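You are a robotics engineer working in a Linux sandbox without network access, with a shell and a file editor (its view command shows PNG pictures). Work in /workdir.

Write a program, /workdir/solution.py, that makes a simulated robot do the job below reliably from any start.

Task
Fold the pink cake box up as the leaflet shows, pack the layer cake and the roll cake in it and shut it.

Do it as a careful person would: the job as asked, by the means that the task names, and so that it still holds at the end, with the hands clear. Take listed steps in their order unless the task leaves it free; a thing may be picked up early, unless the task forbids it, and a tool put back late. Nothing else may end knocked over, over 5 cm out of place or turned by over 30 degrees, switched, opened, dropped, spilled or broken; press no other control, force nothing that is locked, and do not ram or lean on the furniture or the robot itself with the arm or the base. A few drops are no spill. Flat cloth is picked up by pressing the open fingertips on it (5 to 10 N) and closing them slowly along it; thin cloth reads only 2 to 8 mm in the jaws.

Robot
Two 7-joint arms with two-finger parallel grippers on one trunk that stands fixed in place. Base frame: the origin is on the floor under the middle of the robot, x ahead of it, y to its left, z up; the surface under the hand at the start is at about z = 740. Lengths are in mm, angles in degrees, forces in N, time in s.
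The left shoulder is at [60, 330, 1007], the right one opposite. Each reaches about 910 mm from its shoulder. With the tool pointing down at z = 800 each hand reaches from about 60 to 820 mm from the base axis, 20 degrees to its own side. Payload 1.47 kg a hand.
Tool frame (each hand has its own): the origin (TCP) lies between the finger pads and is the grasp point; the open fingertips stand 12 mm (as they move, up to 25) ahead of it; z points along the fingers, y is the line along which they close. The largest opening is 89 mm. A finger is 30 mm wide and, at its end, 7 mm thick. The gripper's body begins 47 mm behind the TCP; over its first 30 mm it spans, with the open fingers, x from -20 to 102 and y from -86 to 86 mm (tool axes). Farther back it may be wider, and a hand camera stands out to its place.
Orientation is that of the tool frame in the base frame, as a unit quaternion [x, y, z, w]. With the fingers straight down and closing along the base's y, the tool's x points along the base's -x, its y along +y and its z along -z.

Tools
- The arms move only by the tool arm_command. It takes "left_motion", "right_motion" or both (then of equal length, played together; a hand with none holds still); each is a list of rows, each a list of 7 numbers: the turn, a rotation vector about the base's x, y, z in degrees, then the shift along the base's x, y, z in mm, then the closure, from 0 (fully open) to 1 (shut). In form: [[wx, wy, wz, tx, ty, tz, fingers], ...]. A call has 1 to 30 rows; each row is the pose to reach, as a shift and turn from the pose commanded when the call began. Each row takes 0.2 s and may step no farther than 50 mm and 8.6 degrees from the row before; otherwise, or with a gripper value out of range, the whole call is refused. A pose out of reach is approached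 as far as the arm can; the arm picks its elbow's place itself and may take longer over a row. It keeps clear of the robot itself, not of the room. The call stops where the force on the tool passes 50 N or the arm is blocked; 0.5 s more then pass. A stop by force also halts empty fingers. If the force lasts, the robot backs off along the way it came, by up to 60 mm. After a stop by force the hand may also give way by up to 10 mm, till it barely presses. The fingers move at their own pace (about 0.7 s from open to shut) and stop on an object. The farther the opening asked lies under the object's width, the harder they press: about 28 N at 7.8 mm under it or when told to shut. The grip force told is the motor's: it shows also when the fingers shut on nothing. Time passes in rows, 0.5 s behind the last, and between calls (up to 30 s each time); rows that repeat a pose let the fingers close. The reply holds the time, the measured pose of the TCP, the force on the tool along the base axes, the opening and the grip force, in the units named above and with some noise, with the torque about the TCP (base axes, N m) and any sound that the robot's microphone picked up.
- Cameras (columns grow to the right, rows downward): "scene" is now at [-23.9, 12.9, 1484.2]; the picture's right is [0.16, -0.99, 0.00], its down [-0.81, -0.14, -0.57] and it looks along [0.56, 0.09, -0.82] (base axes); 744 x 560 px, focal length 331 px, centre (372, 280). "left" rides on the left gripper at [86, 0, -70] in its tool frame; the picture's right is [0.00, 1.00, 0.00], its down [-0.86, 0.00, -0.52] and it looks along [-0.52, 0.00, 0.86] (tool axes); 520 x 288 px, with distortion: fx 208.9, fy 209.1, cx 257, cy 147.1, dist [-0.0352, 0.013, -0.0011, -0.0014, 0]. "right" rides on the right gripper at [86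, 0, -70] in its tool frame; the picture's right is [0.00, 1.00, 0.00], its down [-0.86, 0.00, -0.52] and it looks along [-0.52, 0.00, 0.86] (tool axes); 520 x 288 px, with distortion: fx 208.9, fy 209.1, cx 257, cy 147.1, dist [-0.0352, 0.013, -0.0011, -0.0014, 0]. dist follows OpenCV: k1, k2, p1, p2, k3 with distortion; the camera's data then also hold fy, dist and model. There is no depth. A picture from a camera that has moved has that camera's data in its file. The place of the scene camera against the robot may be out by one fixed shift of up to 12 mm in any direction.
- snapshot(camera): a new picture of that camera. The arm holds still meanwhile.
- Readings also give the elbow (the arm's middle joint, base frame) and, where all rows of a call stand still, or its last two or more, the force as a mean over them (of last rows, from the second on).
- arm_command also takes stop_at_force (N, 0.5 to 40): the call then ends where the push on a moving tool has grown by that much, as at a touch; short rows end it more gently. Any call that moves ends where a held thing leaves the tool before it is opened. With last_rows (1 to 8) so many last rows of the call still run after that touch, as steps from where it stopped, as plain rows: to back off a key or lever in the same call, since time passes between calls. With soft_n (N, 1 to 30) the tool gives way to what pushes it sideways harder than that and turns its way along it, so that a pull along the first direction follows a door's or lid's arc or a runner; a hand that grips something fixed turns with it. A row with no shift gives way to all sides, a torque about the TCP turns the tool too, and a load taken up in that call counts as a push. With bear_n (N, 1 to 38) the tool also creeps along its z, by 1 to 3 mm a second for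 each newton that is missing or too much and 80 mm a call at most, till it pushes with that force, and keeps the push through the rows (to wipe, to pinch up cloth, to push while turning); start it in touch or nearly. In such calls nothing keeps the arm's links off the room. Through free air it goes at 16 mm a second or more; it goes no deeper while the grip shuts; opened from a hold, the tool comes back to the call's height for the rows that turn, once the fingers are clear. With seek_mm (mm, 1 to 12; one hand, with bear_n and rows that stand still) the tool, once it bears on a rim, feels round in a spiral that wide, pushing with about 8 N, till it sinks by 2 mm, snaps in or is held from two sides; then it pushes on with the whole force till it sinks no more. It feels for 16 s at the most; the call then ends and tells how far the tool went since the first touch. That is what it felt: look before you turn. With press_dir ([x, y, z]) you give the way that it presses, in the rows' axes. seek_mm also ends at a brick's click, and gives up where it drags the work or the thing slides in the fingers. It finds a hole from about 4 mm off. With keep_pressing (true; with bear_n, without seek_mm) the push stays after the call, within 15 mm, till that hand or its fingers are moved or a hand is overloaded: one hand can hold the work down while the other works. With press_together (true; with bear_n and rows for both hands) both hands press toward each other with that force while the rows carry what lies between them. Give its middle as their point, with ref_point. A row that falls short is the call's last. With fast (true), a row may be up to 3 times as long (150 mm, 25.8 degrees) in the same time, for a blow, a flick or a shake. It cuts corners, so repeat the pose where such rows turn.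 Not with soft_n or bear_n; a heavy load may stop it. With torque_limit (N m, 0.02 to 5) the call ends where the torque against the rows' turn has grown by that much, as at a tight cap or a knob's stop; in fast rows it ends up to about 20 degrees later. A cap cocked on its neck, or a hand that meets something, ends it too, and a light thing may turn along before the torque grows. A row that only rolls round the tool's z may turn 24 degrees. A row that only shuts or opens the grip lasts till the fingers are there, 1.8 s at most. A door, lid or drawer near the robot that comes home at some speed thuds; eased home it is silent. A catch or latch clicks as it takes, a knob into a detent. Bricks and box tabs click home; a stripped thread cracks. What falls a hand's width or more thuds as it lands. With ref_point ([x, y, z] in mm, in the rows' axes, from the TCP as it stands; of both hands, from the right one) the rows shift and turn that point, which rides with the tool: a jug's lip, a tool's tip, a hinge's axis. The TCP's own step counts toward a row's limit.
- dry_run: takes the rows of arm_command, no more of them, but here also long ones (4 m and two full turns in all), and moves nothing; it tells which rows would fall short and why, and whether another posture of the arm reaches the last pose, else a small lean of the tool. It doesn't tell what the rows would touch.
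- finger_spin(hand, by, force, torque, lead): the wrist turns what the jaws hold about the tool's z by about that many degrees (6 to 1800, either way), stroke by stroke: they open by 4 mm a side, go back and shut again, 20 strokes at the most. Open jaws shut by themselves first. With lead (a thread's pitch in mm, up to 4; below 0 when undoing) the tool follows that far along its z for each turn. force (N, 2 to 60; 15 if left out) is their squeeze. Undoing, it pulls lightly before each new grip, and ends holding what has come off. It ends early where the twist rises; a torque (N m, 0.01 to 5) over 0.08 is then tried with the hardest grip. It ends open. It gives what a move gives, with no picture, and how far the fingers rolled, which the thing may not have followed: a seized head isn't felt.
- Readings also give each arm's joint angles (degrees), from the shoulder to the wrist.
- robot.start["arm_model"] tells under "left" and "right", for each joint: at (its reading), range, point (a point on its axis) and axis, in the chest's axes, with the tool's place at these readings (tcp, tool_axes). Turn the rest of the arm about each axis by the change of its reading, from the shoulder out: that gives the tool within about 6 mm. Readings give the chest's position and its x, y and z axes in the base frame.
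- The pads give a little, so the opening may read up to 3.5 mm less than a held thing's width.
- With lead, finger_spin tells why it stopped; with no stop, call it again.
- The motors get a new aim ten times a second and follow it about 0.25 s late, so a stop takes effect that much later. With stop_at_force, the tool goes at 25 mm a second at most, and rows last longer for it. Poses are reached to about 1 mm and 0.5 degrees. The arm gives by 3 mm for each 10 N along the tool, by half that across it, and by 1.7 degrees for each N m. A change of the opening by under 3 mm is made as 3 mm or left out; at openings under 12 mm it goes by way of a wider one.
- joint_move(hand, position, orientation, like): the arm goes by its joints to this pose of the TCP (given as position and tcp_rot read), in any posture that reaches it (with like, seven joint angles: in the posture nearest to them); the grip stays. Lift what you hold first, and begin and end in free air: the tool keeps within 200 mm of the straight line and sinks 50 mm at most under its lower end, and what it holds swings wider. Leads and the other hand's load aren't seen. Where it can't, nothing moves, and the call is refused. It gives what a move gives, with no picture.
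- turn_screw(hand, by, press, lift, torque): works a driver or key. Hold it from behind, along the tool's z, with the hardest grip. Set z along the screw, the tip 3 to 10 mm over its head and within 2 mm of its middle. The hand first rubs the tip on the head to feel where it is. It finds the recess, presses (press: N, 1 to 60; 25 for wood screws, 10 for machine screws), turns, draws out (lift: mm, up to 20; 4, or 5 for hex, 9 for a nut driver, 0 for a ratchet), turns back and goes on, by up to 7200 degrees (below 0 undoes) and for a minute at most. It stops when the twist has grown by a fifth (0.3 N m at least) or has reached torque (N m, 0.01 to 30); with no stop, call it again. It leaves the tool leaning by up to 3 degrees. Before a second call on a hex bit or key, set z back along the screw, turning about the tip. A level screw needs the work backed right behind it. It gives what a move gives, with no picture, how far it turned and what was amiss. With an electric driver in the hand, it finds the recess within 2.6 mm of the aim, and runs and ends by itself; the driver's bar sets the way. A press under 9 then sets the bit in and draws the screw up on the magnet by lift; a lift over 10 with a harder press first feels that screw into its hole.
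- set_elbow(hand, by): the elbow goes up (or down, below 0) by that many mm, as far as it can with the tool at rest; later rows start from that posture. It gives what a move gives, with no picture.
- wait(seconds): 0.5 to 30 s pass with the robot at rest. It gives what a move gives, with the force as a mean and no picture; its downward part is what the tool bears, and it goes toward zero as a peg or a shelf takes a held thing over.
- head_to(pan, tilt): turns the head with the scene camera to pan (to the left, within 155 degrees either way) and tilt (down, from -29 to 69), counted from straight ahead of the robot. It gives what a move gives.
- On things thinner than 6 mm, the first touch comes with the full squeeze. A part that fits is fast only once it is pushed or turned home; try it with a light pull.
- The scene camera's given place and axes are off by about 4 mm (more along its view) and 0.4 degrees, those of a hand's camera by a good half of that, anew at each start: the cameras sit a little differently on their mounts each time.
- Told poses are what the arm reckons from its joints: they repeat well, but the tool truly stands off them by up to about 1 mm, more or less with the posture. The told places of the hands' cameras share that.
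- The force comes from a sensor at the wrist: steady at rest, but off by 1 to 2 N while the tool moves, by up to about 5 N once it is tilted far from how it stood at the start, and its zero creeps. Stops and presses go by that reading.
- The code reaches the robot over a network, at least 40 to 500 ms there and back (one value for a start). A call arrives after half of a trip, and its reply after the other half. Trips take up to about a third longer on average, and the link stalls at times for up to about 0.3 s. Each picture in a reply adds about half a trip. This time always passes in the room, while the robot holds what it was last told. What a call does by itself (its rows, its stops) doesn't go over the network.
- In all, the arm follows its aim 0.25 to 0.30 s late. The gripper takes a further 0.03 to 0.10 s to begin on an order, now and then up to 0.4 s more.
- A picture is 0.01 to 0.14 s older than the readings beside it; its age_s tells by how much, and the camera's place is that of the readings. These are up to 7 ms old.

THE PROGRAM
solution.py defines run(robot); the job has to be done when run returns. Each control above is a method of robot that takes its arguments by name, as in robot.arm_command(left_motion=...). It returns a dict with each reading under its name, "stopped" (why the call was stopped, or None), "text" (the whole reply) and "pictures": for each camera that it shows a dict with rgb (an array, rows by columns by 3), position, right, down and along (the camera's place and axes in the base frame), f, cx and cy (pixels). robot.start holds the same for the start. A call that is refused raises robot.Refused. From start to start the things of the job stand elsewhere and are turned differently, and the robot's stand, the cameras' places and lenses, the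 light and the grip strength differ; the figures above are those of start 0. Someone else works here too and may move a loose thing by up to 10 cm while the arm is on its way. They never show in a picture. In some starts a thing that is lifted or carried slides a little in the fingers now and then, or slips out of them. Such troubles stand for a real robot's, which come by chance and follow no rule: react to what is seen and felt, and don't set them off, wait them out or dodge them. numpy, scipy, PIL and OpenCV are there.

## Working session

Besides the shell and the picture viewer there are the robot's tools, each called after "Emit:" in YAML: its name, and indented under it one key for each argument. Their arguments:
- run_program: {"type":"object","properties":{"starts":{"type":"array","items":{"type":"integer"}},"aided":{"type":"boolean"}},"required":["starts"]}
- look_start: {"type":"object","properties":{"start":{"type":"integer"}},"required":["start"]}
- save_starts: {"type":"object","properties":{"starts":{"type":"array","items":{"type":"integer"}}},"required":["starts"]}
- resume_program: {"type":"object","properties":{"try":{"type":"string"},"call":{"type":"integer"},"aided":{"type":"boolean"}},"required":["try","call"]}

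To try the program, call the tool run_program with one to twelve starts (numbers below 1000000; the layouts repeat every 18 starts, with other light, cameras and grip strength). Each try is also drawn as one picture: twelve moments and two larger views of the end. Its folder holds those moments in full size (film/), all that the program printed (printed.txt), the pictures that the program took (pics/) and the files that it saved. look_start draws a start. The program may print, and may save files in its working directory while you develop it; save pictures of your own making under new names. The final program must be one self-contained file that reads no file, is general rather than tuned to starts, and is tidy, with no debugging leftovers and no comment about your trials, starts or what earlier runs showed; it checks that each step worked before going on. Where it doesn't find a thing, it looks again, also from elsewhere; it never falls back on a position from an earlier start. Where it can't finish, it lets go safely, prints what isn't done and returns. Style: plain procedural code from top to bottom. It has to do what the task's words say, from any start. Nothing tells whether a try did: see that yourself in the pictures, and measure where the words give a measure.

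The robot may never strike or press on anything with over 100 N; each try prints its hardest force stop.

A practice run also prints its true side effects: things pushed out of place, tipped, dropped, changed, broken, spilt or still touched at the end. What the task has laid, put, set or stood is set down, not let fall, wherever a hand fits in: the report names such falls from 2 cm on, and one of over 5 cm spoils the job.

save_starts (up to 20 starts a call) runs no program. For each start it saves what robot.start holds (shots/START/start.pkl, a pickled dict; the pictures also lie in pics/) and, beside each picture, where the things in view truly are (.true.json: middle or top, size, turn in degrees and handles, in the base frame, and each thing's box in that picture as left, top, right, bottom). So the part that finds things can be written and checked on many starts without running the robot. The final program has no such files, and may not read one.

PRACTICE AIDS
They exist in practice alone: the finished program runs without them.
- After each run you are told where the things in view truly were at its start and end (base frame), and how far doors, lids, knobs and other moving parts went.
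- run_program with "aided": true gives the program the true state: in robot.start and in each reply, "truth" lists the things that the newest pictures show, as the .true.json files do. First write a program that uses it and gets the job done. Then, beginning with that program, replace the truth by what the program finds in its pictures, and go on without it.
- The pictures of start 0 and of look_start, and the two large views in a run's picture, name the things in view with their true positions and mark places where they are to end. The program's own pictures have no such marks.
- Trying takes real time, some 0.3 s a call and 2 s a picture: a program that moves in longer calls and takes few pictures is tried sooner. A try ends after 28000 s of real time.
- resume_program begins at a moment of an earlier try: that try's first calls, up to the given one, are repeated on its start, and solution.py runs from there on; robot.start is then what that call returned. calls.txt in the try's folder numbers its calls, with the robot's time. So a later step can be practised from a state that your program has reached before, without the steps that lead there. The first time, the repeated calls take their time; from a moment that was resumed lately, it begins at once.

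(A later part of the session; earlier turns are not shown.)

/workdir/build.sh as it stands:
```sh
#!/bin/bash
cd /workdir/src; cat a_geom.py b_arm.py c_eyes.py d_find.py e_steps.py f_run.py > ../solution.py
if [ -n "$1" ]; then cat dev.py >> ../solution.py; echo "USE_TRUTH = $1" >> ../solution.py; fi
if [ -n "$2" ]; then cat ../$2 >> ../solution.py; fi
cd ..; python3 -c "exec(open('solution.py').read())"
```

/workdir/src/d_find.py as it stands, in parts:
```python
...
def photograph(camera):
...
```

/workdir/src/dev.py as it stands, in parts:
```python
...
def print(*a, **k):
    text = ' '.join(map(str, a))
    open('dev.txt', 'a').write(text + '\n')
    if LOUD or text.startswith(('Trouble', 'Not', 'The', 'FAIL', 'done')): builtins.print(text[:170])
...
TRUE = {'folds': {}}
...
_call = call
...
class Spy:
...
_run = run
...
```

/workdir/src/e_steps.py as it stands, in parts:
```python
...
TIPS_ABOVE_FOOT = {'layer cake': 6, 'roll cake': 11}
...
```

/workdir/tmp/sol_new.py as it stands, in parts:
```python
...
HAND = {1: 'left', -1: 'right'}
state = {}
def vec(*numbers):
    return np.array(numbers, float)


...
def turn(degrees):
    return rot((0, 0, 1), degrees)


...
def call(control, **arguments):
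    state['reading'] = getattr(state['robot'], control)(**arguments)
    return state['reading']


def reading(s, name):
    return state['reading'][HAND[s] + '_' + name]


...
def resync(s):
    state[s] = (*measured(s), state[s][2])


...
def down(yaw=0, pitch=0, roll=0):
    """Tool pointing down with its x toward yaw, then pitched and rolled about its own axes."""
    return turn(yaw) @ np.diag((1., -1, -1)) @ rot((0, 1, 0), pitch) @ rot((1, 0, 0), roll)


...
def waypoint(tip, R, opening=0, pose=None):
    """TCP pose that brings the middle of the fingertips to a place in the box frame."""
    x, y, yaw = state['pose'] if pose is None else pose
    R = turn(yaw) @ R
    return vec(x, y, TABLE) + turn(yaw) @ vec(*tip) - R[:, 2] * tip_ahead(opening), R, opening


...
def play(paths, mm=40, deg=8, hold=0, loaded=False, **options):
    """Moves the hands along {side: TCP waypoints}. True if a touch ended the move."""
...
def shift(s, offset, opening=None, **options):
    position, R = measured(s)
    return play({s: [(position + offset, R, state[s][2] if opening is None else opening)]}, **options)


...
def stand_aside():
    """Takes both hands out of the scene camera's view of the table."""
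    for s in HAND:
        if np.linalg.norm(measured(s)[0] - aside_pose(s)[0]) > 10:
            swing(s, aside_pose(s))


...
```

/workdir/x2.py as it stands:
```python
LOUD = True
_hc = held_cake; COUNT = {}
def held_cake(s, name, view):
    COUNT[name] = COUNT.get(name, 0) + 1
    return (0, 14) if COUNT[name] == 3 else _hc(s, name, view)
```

```bash
cd /workdir && python3 - <<'E'
import glob
for d in sorted(glob.glob('runs/162_*')):
    L=[l.split() for l in open(d+'/trials.txt')]
    for cake in 'lr':
        print(d[9:],cake,' '.join('%s%s:%.1f/%.1f%s'%(k.lower() if t!='0' else k,int(w0)-9,float(w)+int(w0),float(F),'!'*int(p)) for c,k,w0,t,w,F,p in L if c==cake))
E
```

```text
start11 l V33:34.3/5.9 R33:32.8/1.6! q29:30.0/4.9 Q29:29.6/4.6 U29:29.6/1.7! q25:26.5/5.7 R26:26.5/2.0! q22:23.8/7.8 V26:25.7/2.3! q22:23.0/6.7 R25:26.1/1.2! q21:22.6/6.6 V23:23.8/4.1 Q23:23.8/4.0 P23:23.8/2.2! q19:20.7/8.7 Q25:25.4/0.7! q21:21.8/4.7 U20:21.4/5.9 V20:21.4/6.4 R20:21.4/5.7 Q20:21.4/6.0 U20:21.4/5.7 V20:21.4/6.3 P20:21.4/6.0 V20:21.4/6.2 Q20:21.1/7.1 U20:21.4/6.0 P20:21.1/6.2 R20:21.1/6.4 U20:21.1/6.5 V20:21.4/6.3 R20:21.4/5.1 P20:21.1/6.6 Q20:21.4/6.2 R20:21.4/6.0 Q20:21.4/5.7 P20:21.4/6.4 V20:21.1/7.0 U20:21.4/6.1
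start11 r Q33:33.9/1.3! q29:29.6/5.3 R29:29.6/2.5! q25:26.9/8.6 U31:30.4/1.9! q27:28.5/4.0 R25:27.3/7.1 P25:26.9/8.7 V25:26.9/8.0 Q25:26.9/8.6 R25:27.3/7.6 P25:27.3/7.5 U25:26.9/8.3 V25:26.9/8.5 Q25:26.9/8.2 U25:26.9/7.8 R25:27.3/7.1 P25:26.9/8.6 Q25:26.9/8.4 V25:25.4/3.3! q21:23.0/9.0 R27:26.9/1.8! q23:24.2/5.5 V24:25.0/3.5 U24:25.0/3.3 V24:25.0/3.4 U24:25.4/3.0 P24:25.0/2.8 R24:23.0/5.6 Q24:25.0/3.1 V24:24.6/2.6 Q24:24.6/3.3 U24:25.0/2.1 P24:24.6/2.4 R24:25.0/2.2 U24:25.0/2.5 Q24:24.2/3.5 V24:24.2/3.0 R24:24.6/2.5 P24:25.0/2.1
start12 l R33:33.7/1.6! q29:30.4/5.9 Q30:30.7/5.1 U30:30.7/2.6! q26:28.1/9.2 R33:32.3/1.5! q29:29.7/4.8 Q28:29.0/5.2 U28:28.1/2.9! q24:25.7/8.7 P30:30.4/1.0! q26:26.7/5.4 V26:26.7/5.3 Q26:26.7/5.0 R26:26.7/2.6! q22:24.4/8.8 V28:28.1/1.7! q24:25.1/5.9 Q25:26.1/3.9 P25:26.1/4.3 V25:24.8/3.6 Q25:25.7/2.5 R25:24.1/4.8 U25:24.8/3.2 P25:25.7/2.2 Q25:25.1/3.1 U25:25.7/1.9 R25:25.1/1.9 P25:25.7/1.6 V25:25.1/1.8 R25:25.7/2.1 P25:25.1/2.3 U25:25.1/2.7 V25:24.8/3.3 Q25:25.7/2.0 Q25:24.4/3.2 U25:25.1/2.0 P25:25.1/2.0 V25:25.7/1.7 R25:25.1/1.9
start12 r Q33:33.7/2.5! q29:30.7/7.1 U32:31.7/2.4! q28:29.7/5.5 P29:30.0/4.6 Q29:29.7/5.2 U29:30.4/4.5 V29:29.7/5.0 P29:30.0/4.5 R29:28.7/7.6 Q29:29.7/4.8 V29:30.0/4.6 R29:28.7/3.1! q25:27.1/6.8 P28:28.7/2.3! q24:25.7/8.9 P30:29.7/1.4! q26:26.7/5.2 Q26:27.1/5.0 V26:26.7/4.9 Q26:26.7/5.0 R26:26.4/3.8 V26:26.4/4.2 P26:25.7/5.6 U26:26.7/2.6! q22:24.4/8.0 P27:26.7/3.1! q23:24.4/7.7 V27:26.4/3.3! q23:24.8/6.6 P25:25.7/2.5! q21:23.1/8.2 U26:25.1/3.6 R26:26.4/1.7! q22:23.8/7.5 P26:25.7/2.8! q22:23.8/6.6 V24:24.4/4.1 U24:23.1/7.0 Q24:24.4/3.9
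start217 l R33:32.8/2.1! q29:30.4/6.2 U31:30.7/2.6! q27:28.4/6.3 V29:29.9/3.7 R29:29.6/2.4! q25:27.3/6.8 P28:28.7/2.3! q24:26.1/7.3 Q27:27.5/3.2! q23:25.5/9.5 P30:29.6/1.6! q26:27.5/3.9 V24:26.1/7.0 R24:26.4/6.9 Q24:26.1/7.1 V24:26.1/6.9 R24:26.1/7.8 P24:26.1/7.0 U24:26.1/7.8 U24:26.4/6.5 V24:26.1/7.1 R24:26.1/7.3 P24:26.1/7.6 Q24:26.1/6.4 R24:26.1/7.3 Q24:26.4/6.8 U24:26.1/6.7 P24:26.1/7.5 V24:26.1/7.9 V24:26.1/6.8 R24:26.1/7.2 U24:26.1/7.2 Q24:26.1/7.0 P24:26.1/6.9 U24:26.1/7.7 R24:26.1/7.0 Q24:26.1/6.7 P24:26.1/6.9 V24:26.1/6.8
start217 r P33:34.8/5.0 Q33:34.5/5.6 R33:34.8/5.4 U33:34.8/5.3 V33:34.5/6.1 V33:34.8/4.8 P33:34.8/4.9 R33:34.5/5.7 U33:33.9/2.0! q29:30.7/6.4 P31:32.5/4.0 U31:31.6/1.7! q27:28.7/5.8 R28:28.4/2.6! q24:26.4/7.2 U27:28.1/2.4! q23:25.2/8.7 P29:29.6/1.0! q25:26.4/5.7 V26:26.7/3.7 V26:26.4/2.8 P26:26.7/2.1! q22:24.4/6.9 R25:25.5/3.2! q21:23.5/9.0 R27:27.3/1.8! q23:24.4/5.7 P24:25.2/3.8 V24:25.2/4.0 U24:24.9/4.2 U24:24.9/3.8 P24:24.9/2.1! q20:22.3/8.5 R26:25.5/1.5! q22:23.5/5.0 Q22:23.2/5.4 R22:23.2/5.1 U22:23.2/5.5 P22:23.5/4.9 V22:23.2/5.7
start355 l R33:33.6/0.9! q29:30.0/4.7 Q28:29.5/5.7 V28:29.3/5.9 P28:30.0/5.0 R28:29.5/5.5 U28:29.5/5.5 Q28:29.5/5.8 V28:29.5/5.9 P28:30.0/4.9 Q28:29.5/5.7 V28:29.5/5.8 U28:29.3/6.2 P28:29.3/6.1 R28:28.8/2.0! q24:25.7/7.5 Q28:28.1/2.6! q24:25.7/7.6 R28:27.1/3.7 U28:28.3/1.8! q24:25.2/7.1 R27:27.6/1.8! q23:24.5/7.4 Q27:27.1/1.9! q23:24.5/6.8 P26:25.9/2.0! q22:23.5/7.3 R25:25.7/1.8! q21:22.8/8.1 Q26:25.7/2.1! q22:23.5/5.5 V22:23.5/5.8 U22:23.3/6.4 R22:23.5/5.6 P22:23.3/5.8 R22:23.5/5.2 Q22:23.5/5.4 U22:23.5/4.7 V22:23.5/5.4 P22:23.3/6.3
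start355 r Q33:33.6/2.6! q29:30.7/7.5 P33:33.6/2.0! q29:30.5/5.8 V30:31.2/4.5 R30:30.0/2.7! q26:27.6/7.0 U29:30.0/2.8! q25:27.1/8.3 Q30:30.7/1.9! q26:27.6/7.1 Q29:29.3/3.4! q25:27.1/8.6 U31:31.2/1.5! q27:28.3/5.3 P27:28.3/4.7 Q27:28.3/5.1 V27:28.3/5.5 U27:28.1/5.8 R27:27.6/3.2! q23:25.2/8.2 Q28:28.1/2.5! q24:25.7/7.3 V28:28.1/2.5! q24:25.7/7.4 P28:28.1/2.5! q24:25.7/7.3 V27:28.1/2.5! q23:25.2/8.6 U29:29.5/1.6! q25:26.4/5.0 V25:26.4/5.3 R25:25.9/3.2 U25:25.9/2.9 P25:25.9/2.5 Q25:25.9/2.7 R25:25.2/3.2 U25:25.7/2.8 P25:24.7/4.0 V25:25.7/2.9
start357 l P33:32.9/1.8! q29:29.1/1.8! U23:25.7/9.9 Q23:25.1/11.6 V23:25.1/10.8 P23:25.1/11.0 Q23:25.1/11.2 U23:24.8/10.0 V23:24.8/8.9 R23:24.8/9.4 V23:24.8/9.1 Q23:25.1/8.6 U23:25.1/7.9 R23:24.8/9.0 P23:25.1/8.1 R23:24.8/9.6 V23:24.8/8.9 U23:24.8/9.2 P23:24.8/8.7 Q23:24.8/9.0 V23:24.8/8.6 R23:24.8/9.1 P23:24.8/9.4 Q23:24.8/9.0 U23:25.1/7.9 R23:24.8/8.5 P23:25.1/8.2 Q23:24.8/8.3 V23:24.8/8.3 U23:25.1/7.9 Q23:24.8/8.3 U23:24.8/8.6 V23:24.8/8.8 P23:24.8/9.3 R23:24.8/9.0 U23:24.8/7.6 V23:24.8/8.6 Q23:24.8/8.3 P23:24.8/7.9 R23:24.5/9.2
start357 r V33:34.4/5.8 Q33:34.4/5.5 R33:34.4/6.1 U33:34.4/4.3 P33:34.1/4.8 P33:34.1/1.0! q29:30.1/5.4 V29:30.1/5.7 U29:30.1/5.4 R29:30.1/1.2! q25:26.4/5.6 P26:27.6/3.9 Q26:26.7/4.9 U26:26.4/3.2 V26:26.4/3.6 R26:26.7/1.8! q22:23.6/7.7 V26:26.0/2.5! q22:23.6/6.3 Q24:25.1/3.5 Q24:24.8/4.5 V24:24.8/4.5 P24:24.8/2.7 R24:23.2/5.7 U24:24.8/2.4! q20:22.3/9.0 P26:26.0/1.3! q22:23.2/5.3 V22:23.2/5.2 Q22:23.2/5.3 R22:23.2/5.0 P22:23.2/5.6 U22:23.6/5.0 Q22:23.6/5.1 V22:23.2/5.7 R22:22.9/3.2! q18:20.8/10.2 Q26:26.0/0.4! q22:22.9/2.8! P18:20.5/9.8
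start6 l Q33:33.3/1.5! q29:29.6/4.6 R28:28.9/1.0! q24:25.2/5.4 U24:24.5/2.1! q20:21.8/7.9 R25:24.5/2.0! q21:22.1/6.0 P22:22.1/3.7 V22:22.4/3.0 U22:22.4/2.0! q18:20.1/8.7 V24:22.8/1.9! q20:21.1/5.0 Q20:21.1/5.3 U20:20.4/2.7!
start6 r Q33:34.3/5.8 V33:34.0/5.5 U33:32.6/6.5 P33:33.7/4.8 R33:33.7/1.1! q29:29.9/4.4 P28:29.2/6.1 Q28:29.2/5.8 V28:27.9/2.3! q24:25.2/7.6 U28:26.9/4.0 R28:28.9/1.4! q24:25.5/5.7 P25:25.8/5.5 V25:25.8/4.9 U25:25.5/1.7! q21:22.4/6.7 Q24:24.8/2.4! q20:22.1/8.9 R26:25.8/0.9! q22:22.8/5.9 U23:23.5/2.1! q19:21.1/9.1 R26:25.5/0.5! q22:23.1/3.3 R19:21.1/8.8 V19:20.7/10.2 U19:21.1/9.3 Q19:21.1/8.5 P19:21.1/8.3 Q19:20.7/10.0 R19:21.1/9.0 V19:21.1/8.3 P19:20.7/9.9 U19:20.7/9.4 V19:21.1/9.1 P19:20.7/9.6 Q19:21.1/8.4 R19:20.7/9.5 U19:20.7/9.8
```

```bash
cd /workdir
cat > xl0.py <<'E'
import os
def lay_out(): call('head_to', pan=0, tilt=57); stand_aside()
def fold_box(): pass
def run(robot):
    _run(Spy(robot))
    stand_aside(); call('head_to', pan=150, tilt=-20); photograph('scene'); photograph('left'); photograph('right')
def cake_true(name):
    t = state['reading']['truth']; t = t.get('things', t) if isinstance(t, dict) else t
    return next(x for x in t if x['name'] == name)
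def settle(s, n=3):
    F = np.mean([_call('wait', seconds=0.5)[HAND[s] + '_gripper_force'] for _ in range(n)])
    return reading(s, 'gripper_width'), F
def timed_rows(s, openings):
    n = len(openings)
    r = _call('arm_command', **{HAND[s] + '_motion': [[0, 0, 0, 0, 0, 0, 1 - o / 89] for o in openings],
                                HAND[-s] + '_motion': [[0, 0, 0, 0, 0, 6 * ((n - i + 1) % 2), 1] for i in range(n)]})
def ramp(*openings): return lambda s: timed_rows(s, list(openings) + [openings[-1]] * 2)
def series(s, name, ways, rounds):
    rng = np.random.default_rng(int.from_bytes(os.urandom(4), 'little')); out, level = [], 5.5
    photograph('scene'); T = TRUE[name]
    play({s: [waypoint(vec(*T[:2], 110), down(s * ((s * T[3] + 135) % 180 - 135)), 64, (0, 0, 0))]}, hold=2); photograph(HAND[s])
    for k in np.concatenate([rng.permutation(list(ways)) for _ in range(rounds)]):
        call('wait', seconds=0.5); c = cake_true(name); yaw = s * ((s * c['yaw'] + 135) % 180 - 135)
        p, R, _ = waypoint(vec(*c['centre'][:2], 12 + TIPS_ABOVE_FOOT[name]) + turn(yaw) @ vec(0, rng.uniform(-1, 1), 0), down(yaw + rng.uniform(-1, 1)), 40, (0, 0, 0))
        play({s: [(p, R, 54)]}, hold=1, mm=20); play({s: [(p, R, 47)]}, hold=2)
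        ways[k](s); settle(s, 2); w, F = settle(s, 4); resync(s); resync(-s)
        shift(s, vec(0, 0, 0), 54, hold=1)
        pulse = F < level - 2; level = F; out.append('%s%.1f/%.1f%s' % (k, w, F, '!' * int(pulse)))
        if pulse: break
    builtins.print(name[0], ' '.join(out), c['size'])
    shift(s, vec(0, 0, 80), 56)
def pack_and_shut():
    for s, name in ((1, 'layer cake'), (-1, 'roll cake')): series(s, name, WAYS[s], ROUNDS)
E
cat xl0.py - > tmp/x2.py <<'E'
WAYS, ROUNDS = {1: dict(V=ramp(36, 35, 34, 33, 32)), -1: dict(W=ramp(38, 37, 36, 35, 34))}, 14
E
./build.sh False tmp/x2.py
```

```text
(no output)
```

Emit:
run_program:
  starts: [4,6,11,12,217,355,357,322]
  aided: true

```text
start 4: the program ran to its end; ended at 387 s after 248 calls; force stops 0; side effects: layer cake broken; picture: runs/165_start4/film.png
truly, at the start (base frame, mm): pink cake box middle [562.0, -28.0, 741.0], turned -108.0 degrees; layer cake middle [671.0, 388.0, 769.0], turned -150.0 degrees; pink cake box inside top [566.0, -29.0, 742.0], turned -108.0 degrees; roll cake middle [711.0, -298.0, 769.0], turned -155.0 degrees; pink cake box left front ear middle [513.0, 116.0, 741.0], turned to -0.0 degrees (shut 90.0, open 0.0); pink cake box front wall middle [474.0, 1.0, 741.0], turned to 0.0 degrees (shut 90.0, open 0.0); pink cake box left outer wall middle [601.0, 91.0, 741.0], turned to 0.0 degrees (shut 90.0, open 0.0); pink cake box left wall top middle [610.0, 121.0, 741.0], turned to 0.0 degrees (shut 90.0, open 0.0); pink cake box left inner wall middle [620.0, 150.0, 741.0], turned to 0.0 degrees (shut 90.0, open 0.0); pink cake box right front ear middle [438.0, -115.0, 741.0], turned to -0.0 degrees (shut 90.0, open 0.0); pink cake box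 left back ear middle [686.0, 60.0, 741.0], turned to 0.0 degrees (shut 90.0, open 0.0); pink cake box back wall middle [650.0, -57.0, 741.0], turned to -0.0 degrees (shut 90.0, open 0.0); pink cake box right outer wall middle [523.0, -147.0, 741.0], turned to 0.0 degrees (shut 90.0, open 0.0); pink cake box right wall top middle [513.0, -176.0, 741.0], turned to 0.0 degrees (shut 90.0, open 0.0); black work board middle [671.0, 388.0, 746.0], turned -150.0 degrees
truly, at the end (base frame, mm): pink cake box right front ear middle [438.0, -115.0, 741.0], turned to -0.0 degrees (shut 90.0, open 0.0)
truly, parts that move: pink cake box left front ear turns from 90 (shut) to 0 (open) degrees: -0 at the start, -0 to -0 on the way, -0 at the end; pink cake box front wall turns from 90 (shut) to 0 (open) degrees: 0 at the start, 0 to 0 on the way, 0 at the end; pink cake box left outer wall turns from 90 (shut) to 0 (open) degrees: 0 at the start, 0 to 0 on the way, 0 at the end; pink cake box left wall top turns from 90 (shut) to 0 (open) degrees: 0 at the start, 0 to 0 on the way, 0 at the end; pink cake box left inner wall turns from 90 (shut) to 0 (open) degrees: 0 at the start, 0 to 0 on the way, 0 at the end; pink cake box right front ear turns from 90 (shut) to 0 (open) degrees: -0 at the start, -0 to -0 on the way, -0 at the end; pink cake box left back ear turns from 90 (shut) to 0 (open) degrees: 0 at the start, 0 to 0 on the way, 0 at the end; pink cake box back wall turns from 90 (shut) to 0 (open) degrees: -0 at the start, -0 to -0 on the way, -0 at the end
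l V33.3/5.9 V33.3/6.0 V33.3/6.0 V33.3/6.2 V33.3/5.7 V33.7/5.2 V32.3/1.7! [140.0, 42.0, 34.0]
r W35.4/4.1 W35.4/4.3 W34.7/5.3 W35.4/4.6 W35.4/4.5 W35.4/4.5 W35.4/4.8 W34.7/4.7 W34.7/4.7 W35.4/4.3 W35.4/4.5 W35.4/3.9 W35.7/4.2 W34.3/3.9 [140.0, 42.0, 35.0]
The box is folded, packed and shut.

start 6: the program ran to its end; ended at 115 s after 72 calls; force stops 0; side effects: layer cake broken; roll cake broken; picture: runs/165_start6/film.png
truly, at the start (base frame, mm): pink cake box middle [547.0, 90.0, 741.0], turned -106.0 degrees; layer cake middle [638.0, 435.0, 769.0], turned -50.0 degrees; pink cake box inside top [550.0, 88.0, 742.0], turned -106.0 degrees; roll cake middle [618.0, -220.0, 769.0], turned -93.0 degrees; pink cake box right inner wall middle [495.0, -90.0, 741.0], turned to 0.0 degrees (shut 90.0, open 0.0); pink cake box right wall top middle [503.0, -61.0, 741.0], turned to 0.0 degrees (shut 90.0, open 0.0); pink cake box left front ear middle [493.0, 232.0, 741.0], turned to -0.0 degrees (shut 90.0, open 0.0); pink cake box right outer wall middle [512.0, -31.0, 741.0], turned to 0.0 degrees (shut 90.0, open 0.0); pink cake box right front ear middle [425.0, -2.0, 741.0], turned to -0.0 degrees (shut 90.0, open 0.0); pink cake box left inner wall middle [598.0, 269.0, 741.0], turned to 0.0 degrees (shut 90.0, open 0.0); pink cake box left wall top middle [590.0, 240.0, 741.0], turned to 0.0 degrees (shut 90.0, open 0.0); pink cake box left outer wall middle [581.0, 210.0, 741.0], turned to 0.0 degrees (shut 90.0, open 0.0); red work board middle [618.0, -220.0, 746.0], turned -93.0 degrees; pink cake box right back ear middle [600.0, -53.0, 741.0], turned to 0.0 degrees (shut 90.0, open 0.0); black work board middle [638.0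, 435.0, 746.0], turned -50.0 degrees; pink cake box front wall middle [458.0, 115.0, 741.0], turned to 0.0 degrees (shut 90.0, open 0.0)
truly, at the end (base frame, mm): pink cake box front wall middle [458.0, 115.0, 741.0], turned to 0.0 degrees (shut 90.0, open 0.0)
truly, parts that move: pink cake box right inner wall turns from 90 (shut) to 0 (open) degrees: 0 at the start, 0 to 0 on the way, 0 at the end; pink cake box right wall top turns from 90 (shut) to 0 (open) degrees: 0 at the start, 0 to 0 on the way, 0 at the end; pink cake box left front ear turns from 90 (shut) to 0 (open) degrees: -0 at the start, -0 to -0 on the way, -0 at the end; pink cake box right outer wall turns from 90 (shut) to 0 (open) degrees: 0 at the start, 0 to 0 on the way, 0 at the end; pink cake box right front ear turns from 90 (shut) to 0 (open) degrees: -0 at the start, -0 to -0 on the way, -0 at the end; pink cake box left inner wall turns from 90 (shut) to 0 (open) degrees: 0 at the start, 0 to 0 on the way, 0 at the end; pink cake box left wall top turns from 90 (shut) to 0 (open) degrees: 0 at the start, 0 to 0 on the way, 0 at the end; pink cake box left outer wall turns from 90 (shut) to 0 (open) degrees: 0 at the start, 0 to 0 on the way, 0 at the end
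l V33.3/5.7 V33.3/5.8 V33.3/5.4 V32.3/1.0! [140.0, 42.0, 34.0]
r W34.7/0.8! [140.0, 42.0, 35.0]
The box is folded, packed and shut.

start 11: the program ran to its end; ended at 106 s after 83 calls; force stops 0; side effects: layer cake broken; picture: runs/165_start11/film.png
truly, at the start (base frame, mm): pink cake box middle [448.0, -61.0, 741.0], turned -58.0 degrees; layer cake middle [550.0, 293.0, 769.0], turned 99.0 degrees; pink cake box inside top [451.0, -59.0, 742.0], turned -58.0 degrees; roll cake middle [561.0, -373.0, 769.0], turned 14.0 degrees; pink cake box left back ear middle [461.0, 91.0, 741.0], turned to 0.0 degrees (shut 90.0, open 0.0); pink cake box left lid wing middle [548.0, 131.0, 741.0], turned to 0.0 degrees (shut 90.0, open 0.0); pink cake box left outer wall middle [382.0, 45.0, 741.0], turned to 0.0 degrees (shut 90.0, open 0.0); pink cake box right front ear middle [435.0, -212.0, 741.0], turned to -0.0 degrees (shut 90.0, open 0.0); pink cake box left wall top middle [365.0, 72.0, 741.0], turned to 0.0 degrees (shut 90.0, open 0.0); pink cake box back wall middle [526.0, -12.0, 741.0], turned to -0.0 degrees (shut 90.0, open 0.0); pink cake box left inner wall middle [349.0, 98.0, 741.0], turned to 0.0 degrees (shut 90.0, open 0.0); pink cake box lid middle [604.0, 37.0, 741.0], turned to 0.0 degrees (shut 90.0, open 0.0); pink cake box right inner wall middle [547.0, -219.0, 741.0], turned to 0.0 degrees (shut 90.0, open 0.0); pink cake box right wall top middle [530.0, -193.0, 741.0], turned to 0.0 degrees (shut 90.0, open 0.0); pink cake box right outer wall middle [514.0, -167.0, 741.0], turned to 0.0 degrees (shut 90.0, open 0.0); red work board middle [561.0, -373.0, 746.0], turned 14.0 degrees
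truly, at the end (base frame, mm): pink cake box middle [448.0, -61.0, 741.0], turned -58.0 degrees; pink cake box right front ear middle [435.0, -212.0, 741.0], turned to -0.0 degrees (shut 90.0, open 0.0); pink cake box front wall middle [369.0, -109.0, 741.0], turned to 0.0 degrees (shut 90.0, open 0.0); pink cake box left inner wall middle [349.0, 98.0, 741.0], turned to 0.0 degrees (shut 90.0, open 0.0)
truly, parts that move: pink cake box left back ear turns from 90 (shut) to 0 (open) degrees: 0 at the start, 0 to 0 on the way, 0 at the end; pink cake box left lid wing turns from 90 (shut) to 0 (open) degrees: 0 at the start, 0 to 0 on the way, 0 at the end; pink cake box left outer wall turns from 90 (shut) to 0 (open) degrees: 0 at the start, 0 to 0 on the way, 0 at the end; pink cake box right front ear turns from 90 (shut) to 0 (open) degrees: -0 at the start, -0 to -0 on the way, -0 at the end; pink cake box left wall top turns from 90 (shut) to 0 (open) degrees: 0 at the start, 0 to 0 on the way, 0 at the end; pink cake box back wall turns from 90 (shut) to 0 (open) degrees: -0 at the start, -0 to -0 on the way, -0 at the end; pink cake box left inner wall turns from 90 (shut) to 0 (open) degrees: 0 at the start, 0 to 0 on the way, 0 at the end; pink cake box lid turns from 90 (shut) to 0 (open) degrees: 0 at the start, 0 to 0 on the way, 0 at the end
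l V32.8/3.5 V32.4/1.7 V32.0/2.5 V31.2/3.4 V32.4/1.1! [140.0, 42.0, 34.0]
r W34.3/3.5! [140.0, 42.0, 35.0]
The box is folded, packed and shut.

start 12: the program ran to its end; ended at 57 s after 39 calls; force stops 0; side effects: layer cake broken; roll cake broken; picture: runs/165_start12/film.png
truly, at the start (base frame, mm): pink cake box middle [494.0, 118.0, 741.0], turned -109.0 degrees; layer cake middle [633.0, 423.0, 769.0], turned -23.0 degrees; pink cake box inside top [498.0, 117.0, 742.0], turned -109.0 degrees; roll cake middle [572.0, -272.0, 769.0], turned -15.0 degrees; pink cake box right inner wall middle [434.0, -59.0, 741.0], turned to 0.0 degrees (shut 90.0, open 0.0); pink cake box left front ear middle [446.0, 262.0, 741.0], turned to -0.0 degrees (shut 90.0, open 0.0); pink cake box right wall top middle [444.0, -30.0, 741.0], turned to 0.0 degrees (shut 90.0, open 0.0); pink cake box right outer wall middle [454.0, 0.0, 741.0], turned to 0.0 degrees (shut 90.0, open 0.0); pink cake box left inner wall middle [554.0, 295.0, 741.0], turned to 0.0 degrees (shut 90.0, open 0.0); pink cake box left wall top middle [544.0, 266.0, 741.0], turned to 0.0 degrees (shut 90.0, open 0.0); pink cake box right back ear middle [542.0, -26.0, 741.0], turned to 0.0 degrees (shut 90.0, open 0.0); pink cake box left outer wall middle [534.0, 237.0, 741.0], turned to 0.0 degrees (shut 90.0, open 0.0); red work board middle [572.0, -272.0, 746.0], turned -15.0 degrees; pink cake box right front ear middle [369.0, 32.0, 741.0], turned to -0.0 degrees (shut 90.0, open 0.0); pink cake box front wall middle [407.0, 147.0, 741.0], turned to 0.0 degrees (shut 90.0, open 0.0); pink cake box right lid wing middle [636.0, -45.0, 741.0], turned to 0.0 degrees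 (shut 90.0, open 0.0)
truly, at the end (base frame, mm): pink cake box middle [494.0, 118.0, 741.0], turned -109.0 degrees; pink cake box left front ear middle [446.0, 262.0, 741.0], turned to -0.0 degrees (shut 90.0, open 0.0); pink cake box front wall middle [407.0, 147.0, 741.0], turned to 0.0 degrees (shut 90.0, open 0.0)
truly, parts that move: pink cake box right inner wall turns from 90 (shut) to 0 (open) degrees: 0 at the start, 0 to 0 on the way, 0 at the end; pink cake box left front ear turns from 90 (shut) to 0 (open) degrees: -0 at the start, -0 to -0 on the way, -0 at the end; pink cake box right wall top turns from 90 (shut) to 0 (open) degrees: 0 at the start, 0 to 0 on the way, 0 at the end; pink cake box right outer wall turns from 90 (shut) to 0 (open) degrees: 0 at the start, 0 to 0 on the way, 0 at the end; pink cake box left inner wall turns from 90 (shut) to 0 (open) degrees: 0 at the start, 0 to 0 on the way, 0 at the end; pink cake box left wall top turns from 90 (shut) to 0 (open) degrees: 0 at the start, 0 to 0 on the way, 0 at the end; pink cake box right back ear turns from 90 (shut) to 0 (open) degrees: 0 at the start, 0 to 0 on the way, 0 at the end; pink cake box left outer wall turns from 90 (shut) to 0 (open) degrees: 0 at the start, 0 to 0 on the way, 0 at the end
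l V32.3/1.9! [140.0, 42.0, 34.0]
r W34.6/1.3! [140.0, 42.0, 35.0]
The box is folded, packed and shut.

start 217: the program ran to its end; ended at 350 s after 281 calls; force stops 0; side effects: layer cake broken; roll cake broken; picture: runs/165_start217/film.png
truly, at the start (base frame, mm): pink cake box middle [550.0, -13.0, 741.0], turned -92.0 degrees; layer cake middle [731.0, 365.0, 769.0], turned -19.0 degrees; pink cake box inside top [554.0, -13.0, 742.0], turned -92.0 degrees; roll cake middle [679.0, -310.0, 769.0], turned -159.0 degrees; pink cake box right front ear middle [454.0, -131.0, 741.0], turned to -0.0 degrees (shut 90.0, open 0.0); pink cake box right inner wall middle [542.0, -200.0, 741.0], turned to 0.0 degrees (shut 90.0, open 0.0); pink cake box right wall top middle [544.0, -169.0, 741.0], turned to 0.0 degrees (shut 90.0, open 0.0); pink cake box right outer wall middle [545.0, -138.0, 741.0], turned to 0.0 degrees (shut 90.0, open 0.0); pink cake box front wall middle [458.0, -9.0, 741.0], turned to 0.0 degrees (shut 90.0, open 0.0); pink cake box right back ear middle [636.0, -138.0, 741.0], turned to 0.0 degrees (shut 90.0, open 0.0); red work board middle [679.0, -310.0, 746.0], turned -159.0 degrees
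truly, at the end (base frame, mm): 
truly, parts that move: pink cake box right front ear turns from 90 (shut) to 0 (open) degrees: -0 at the start, -0 to -0 on the way, -0 at the end; pink cake box right inner wall turns from 90 (shut) to 0 (open) degrees: 0 at the start, 0 to 0 on the way, 0 at the end; pink cake box right wall top turns from 90 (shut) to 0 (open) degrees: 0 at the start, 0 to 0 on the way, 0 at the end; pink cake box right outer wall turns from 90 (shut) to 0 (open) degrees: 0 at the start, 0 to 0 on the way, 0 at the end; pink cake box front wall turns from 90 (shut) to 0 (open) degrees: 0 at the start, 0 to 0 on the way, 0 at the end; pink cake box right back ear turns from 90 (shut) to 0 (open) degrees: 0 at the start, 0 to 0 on the way, 0 at the end; pink cake box left front ear turns from 90 (shut) to 0 (open) degrees: -0 at the start, -0 to -0 on the way, -0 at the end; pink cake box left inner wall turns from 90 (shut) to 0 (open) degrees: 0 at the start, 0 to 0 on the way, 0 at the end
l V33.9/5.2 V33.6/6.1 V33.1/6.0 V33.1/6.3 V33.6/5.2 V33.1/6.1 V33.1/6.3 V33.6/5.9 V32.8/4.7 V32.5/1.8! [140.0, 42.0, 34.0]
r W34.8/4.7 W35.1/4.3 W35.7/3.2 W34.8/3.8 W33.6/2.2 W34.5/1.5 W34.5/1.9 W34.5/1.4 W33.6/1.8 W34.5/1.5 W34.5/1.4 W33.6/1.9 W34.5/3.8 W34.5/1.2! [140.0, 42.0, 35.0]
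The box is folded, packed and shut.

start 355: the program ran to its end; ended at 268 s after 182 calls; force stops 0; side effects: none; picture: runs/165_start355/film.png
truly, at the start (base frame, mm): pink cake box middle [447.0, -61.0, 741.0], turned -110.0 degrees; layer cake middle [680.0, 242.0, 769.0], turned -165.0 degrees; pink cake box inside top [451.0, -63.0, 742.0], turned -110.0 degrees; roll cake middle [637.0, -284.0, 771.0], turned 15.0 degrees; pink cake box right back ear middle [491.0, -207.0, 741.0], turned to -0.0 degrees (shut 90.0, open 0.0); pink cake box right inner wall middle [383.0, -237.0, 741.0], turned to 0.0 degrees (shut 90.0, open 0.0); pink cake box right wall top middle [394.0, -208.0, 741.0], turned to 0.0 degrees (shut 90.0, open 0.0); pink cake box right lid wing middle [585.0, -228.0, 741.0], turned to -0.1 degrees (shut 90.0, open 0.0); pink cake box right outer wall middle [404.0, -179.0, 741.0], turned to -0.0 degrees (shut 90.0, open 0.0); red work board middle [637.0, -284.0, 747.0], turned 14.0 degrees; pink cake box back wall middle [534.0, -93.0, 741.0], turned to 0.0 degrees (shut 90.0, open 0.0); pink cake box right front ear middle [320.0, -144.0, 741.0], turned to -0.0 degrees (shut 90.0, open 0.0); pink cake box lid middle [620.0, -124.0, 741.0], turned to -0.0 degrees (shut 90.0, open 0.0); pink cake box tuck flap middle [703.0, -154.0, 741.0], turned to 0.0 degrees (shut 90.0, open 0.0); pink cake box front wall middle [360.0, -30.0, 741.0], turned to 0.0 degrees (shut 90.0, open 0.0); pink cake box left lid wing middle [660.0, -22.0, 741.0], turned to -0.0 degrees (shut 90.0, open 0.0)
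truly, at the end (base frame, mm): pink cake box middle [447.0, -61.0, 741.0], turned -110.0 degrees; pink cake box right inner wall middle [383.0, -237.0, 741.0], turned to -0.0 degrees (shut 90.0, open 0.0); pink cake box right wall top middle [394.0, -208.0, 741.0], turned to 0.0 degrees (shut 90.0, open 0.0); pink cake box right outer wall middle [404.0, -179.0, 741.0], turned to -0.0 degrees (shut 90.0, open 0.0); pink cake box right front ear middle [320.0, -144.0, 741.0], turned to -0.0 degrees (shut 90.0, open 0.0); pink cake box left front ear middle [403.0, 84.0, 741.0], turned to 0.0 degrees (shut 90.0, open 0.0)
truly, parts that move: pink cake box right back ear turns from 90 (shut) to 0 (open) degrees: -0 at the start, -0 to -0 on the way, -0 at the end; pink cake box right inner wall turns from 90 (shut) to 0 (open) degrees: 0 at the start, 0 to 0 on the way, -0 at the end; pink cake box right wall top turns from 90 (shut) to 0 (open) degrees: 0 at the start, 0 to 0 on the way, 0 at the end; pink cake box right lid wing turns from 90 (shut) to 0 (open) degrees: -0.1 at the start, -0.1 to -0.1 on the way, -0.1 at the end; pink cake box right outer wall turns from 90 (shut) to 0 (open) degrees: -0 at the start, -0 to -0 on the way, -0 at the end; pink cake box back wall turns from 90 (shut) to 0 (open) degrees: 0 at the start, 0 to 0 on the way, 0 at the end; pink cake box right front ear turns from 90 (shut) to 0 (open) degrees: -0 at the start, -0 to -0 on the way, -0 at the end; pink cake box lid turns from 90 (shut) to 0 (open) degrees: -0 at the start, -0.1 to -0 on the way, -0.1 at the end
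l V33.1/6.6 V33.6/5.7 V33.6/5.8 V33.6/5.8 V33.6/5.9 V33.6/5.2 V33.1/5.2 V33.1/5.7 V33.1/5.0 V33.1/5.7 V33.1/5.9 V33.1/5.3 V33.1/5.3 V33.1/5.5 [140.0, 42.0, 34.0]
r W34.3/2.4! [140.0, 42.0, 35.0]
The box is folded, packed and shut.

start 357: the program ran to its end; ended at 339 s after 259 calls; force stops 0; side effects: layer cake broken; roll cake broken; picture: runs/165_start357/film.png
truly, at the start (base frame, mm): pink cake box middle [395.0, -30.0, 741.0], turned -79.0 degrees; layer cake middle [528.0, 333.0, 769.0], turned 39.0 degrees; pink cake box inside top [399.0, -29.0, 742.0], turned -79.0 degrees; roll cake middle [599.0, -320.0, 769.0], turned 43.0 degrees; pink cake box right outer wall middle [420.0, -152.0, 741.0], turned to 0.0 degrees (shut 90.0, open 0.0); pink cake box right wall top middle [426.0, -183.0, 741.0], turned to 0.0 degrees (shut 90.0, open 0.0); pink cake box left back ear middle [460.0, 108.0, 741.0], turned to 0.0 degrees (shut 90.0, open 0.0); black work board middle [528.0, 333.0, 746.0], turned 39.0 degrees; pink cake box right inner wall middle [432.0, -213.0, 741.0], turned to 0.0 degrees (shut 90.0, open 0.0); pink cake box left lid wing middle [556.0, 114.0, 741.0], turned to 0.0 degrees (shut 90.0, open 0.0); pink cake box right back ear middle [508.0, -131.0, 741.0], turned to 0.0 degrees (shut 90.0, open 0.0); pink cake box left inner wall middle [358.0, 154.0, 741.0], turned to 0.0 degrees (shut 90.0, open 0.0); pink cake box right front ear middle [330.0, -167.0, 741.0], turned to -0.0 degrees (shut 90.0, open 0.0); pink cake box left wall top middle [364.0, 123.0, 741.0], turned to 0.0 degrees (shut 90.0, open 0.0); pink cake box left outer wall middle [370.0, 93.0, 741.0], turned to 0.0 degrees (shut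 90.0, open 0.0); pink cake box back wall middle [486.0, -11.0, 741.0], turned to -0.0 degrees (shut 90.0, open 0.0)
truly, at the end (base frame, mm): pink cake box middle [395.0, -30.0, 741.0], turned -79.0 degrees; pink cake box right inner wall middle [432.0, -213.0, 741.0], turned to 0.0 degrees (shut 90.0, open 0.0); pink cake box right front ear middle [330.0, -167.0, 741.0], turned to -0.0 degrees (shut 90.0, open 0.0); pink cake box right wall top middle [426.0, -183.0, 741.0], turned to 0.0 degrees (shut 90.0, open 0.0); pink cake box left inner wall middle [358.0, 154.0, 741.0], turned to 0.0 degrees (shut 90.0, open 0.0); pink cake box right outer wall middle [420.0, -152.0, 741.0], turned to 0.0 degrees (shut 90.0, open 0.0); pink cake box left wall top middle [364.0, 123.0, 741.0], turned to 0.0 degrees (shut 90.0, open 0.0); pink cake box left outer wall middle [370.0, 93.0, 741.0], turned to 0.0 degrees (shut 90.0, open 0.0)
truly, parts that move: pink cake box right outer wall turns from 90 (shut) to 0 (open) degrees: 0 at the start, 0 to 0 on the way, 0 at the end; pink cake box right wall top turns from 90 (shut) to 0 (open) degrees: 0 at the start, 0 to 0 on the way, 0 at the end; pink cake box left back ear turns from 90 (shut) to 0 (open) degrees: 0 at the start, 0 to 0 on the way, 0 at the end; pink cake box right inner wall turns from 90 (shut) to 0 (open) degrees: 0 at the start, 0 to 0 on the way, 0 at the end; pink cake box left lid wing turns from 90 (shut) to 0 (open) degrees: 0 at the start, 0 to 0 on the way, 0 at the end; pink cake box right back ear turns from 90 (shut) to 0 (open) degrees: 0 at the start, 0 to 0 on the way, 0 at the end; pink cake box left inner wall turns from 90 (shut) to 0 (open) degrees: 0 at the start, 0 to 0 on the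 way, 0 at the end; pink cake box right front ear turns from 90 (shut) to 0 (open) degrees: -0 at the start, -0 to -0 on the way, -0 at the end
l V33.2/3.8 V32.9/4.4 V32.9/4.5 V32.9/4.2 V32.9/4.6 V32.9/4.3 V32.9/3.8 V32.9/4.7 V32.9/4.6 V32.9/4.4 V32.9/4.4 V32.9/4.6 V32.9/3.7 V32.9/4.8 [140.0, 42.0, 34.0]
r W34.7/4.8 W34.7/4.4 W35.3/4.3 W34.7/4.7 W34.7/4.8 W35.3/4.5 W34.7/5.0 W34.4/1.7! [140.0, 42.0, 35.0]
The box is folded, packed and shut.

start 322: the program ran to its end; ended at 381 s after 226 calls; force stops 0; side effects: layer cake broken; picture: runs/165_start322/film.png
truly, at the start (base frame, mm): pink cake box middle [539.0, 96.0, 741.0], turned -58.0 degrees; layer cake middle [681.0, 433.0, 769.0], turned -65.0 degrees; pink cake box inside top [542.0, 98.0, 742.0], turned -58.0 degrees; roll cake middle [705.0, -133.0, 769.0], turned 30.0 degrees; pink cake box left inner wall middle [439.0, 255.0, 741.0], turned to 0.0 degrees (shut 90.0, open 0.0); pink cake box left wall top middle [456.0, 228.0, 741.0], turned to 0.0 degrees (shut 90.0, open 0.0); pink cake box left back ear middle [551.0, 247.0, 741.0], turned to 0.0 degrees (shut 90.0, open 0.0); pink cake box left outer wall middle [472.0, 202.0, 741.0], turned to 0.0 degrees (shut 90.0, open 0.0); pink cake box left lid wing middle [639.0, 287.0, 741.0], turned to 0.0 degrees (shut 90.0, open 0.0); pink cake box left front ear middle [397.0, 151.0, 741.0], turned to -0.0 degrees (shut 90.0, open 0.0); pink cake box back wall middle [617.0, 145.0, 741.0], turned to -0.0 degrees (shut 90.0, open 0.0); black work board middle [681.0, 433.0, 746.0], turned -65.0 degrees; pink cake box lid middle [695.0, 193.0, 741.0], turned to 0.0 degrees (shut 90.0, open 0.0); pink cake box front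 wall middle [460.0, 47.0, 741.0], turned to 0.0 degrees (shut 90.0, open 0.0); pink cake box tuck flap middle [769.0, 240.0, 741.0], turned to -0.0 degrees (shut 90.0, open 0.0)
truly, at the end (base frame, mm): pink cake box left inner wall middle [439.0, 255.0, 741.0], turned to 0.0 degrees (shut 90.0, open 0.0); pink cake box left wall top middle [456.0, 228.0, 741.0], turned to 0.0 degrees (shut 90.0, open 0.0); pink cake box left outer wall middle [472.0, 202.0, 741.0], turned to 0.0 degrees (shut 90.0, open 0.0); pink cake box left front ear middle [397.0, 151.0, 741.0], turned to -0.0 degrees (shut 90.0, open 0.0)
truly, parts that move: pink cake box left inner wall turns from 90 (shut) to 0 (open) degrees: 0 at the start, 0 to 0 on the way, 0 at the end; pink cake box left wall top turns from 90 (shut) to 0 (open) degrees: 0 at the start, 0 to 0 on the way, 0 at the end; pink cake box left back ear turns from 90 (shut) to 0 (open) degrees: 0 at the start, 0 to 0 on the way, 0 at the end; pink cake box left outer wall turns from 90 (shut) to 0 (open) degrees: 0 at the start, 0 to 0 on the way, 0 at the end; pink cake box left lid wing turns from 90 (shut) to 0 (open) degrees: 0 at the start, 0 to 0 on the way, 0 at the end; pink cake box left front ear turns from 90 (shut) to 0 (open) degrees: -0 at the start, -0 to -0 on the way, -0 at the end; pink cake box back wall turns from 90 (shut) to 0 (open) degrees: -0 at the start, -0 to -0 on the way, -0 at the end; pink cake box lid turns from 90 (shut) to 0 (open) degrees: 0 at the start, 0 to 0 on the way, 0 at the end
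l V33.2/5.9 V33.6/5.4 V33.2/6.7 V33.6/5.5 V32.4/2.6! [140.0, 42.0, 34.0]
r W34.8/5.0 W35.2/4.6 W34.8/4.6 W34.8/4.7 W35.2/4.4 W35.6/4.1 W35.2/4.6 W35.2/4.5 W35.2/4.5 W35.2/4.4 W35.6/4.1 W35.6/3.9 W35.2/4.6 W35.2/4.9 [140.0, 42.0, 35.0]
The box is folded, packed and shut.
```

```bash
cd /workdir
cat xl0.py - > tmp/x2.py <<'E'
def pinched(*openings):
    def way(s):
        timed_rows(s, [openings[-1] - 0, 47, 47, 47]); ramp(*openings)(s)
    return way
WAYS, ROUNDS = {1: dict(K=pinched(37, 36, 35, 34, 33)), -1: dict(K=pinched(38, 37, 36, 35, 34))}, 4
E
./build.sh False tmp/x2.py
```

```text
(no output)
```

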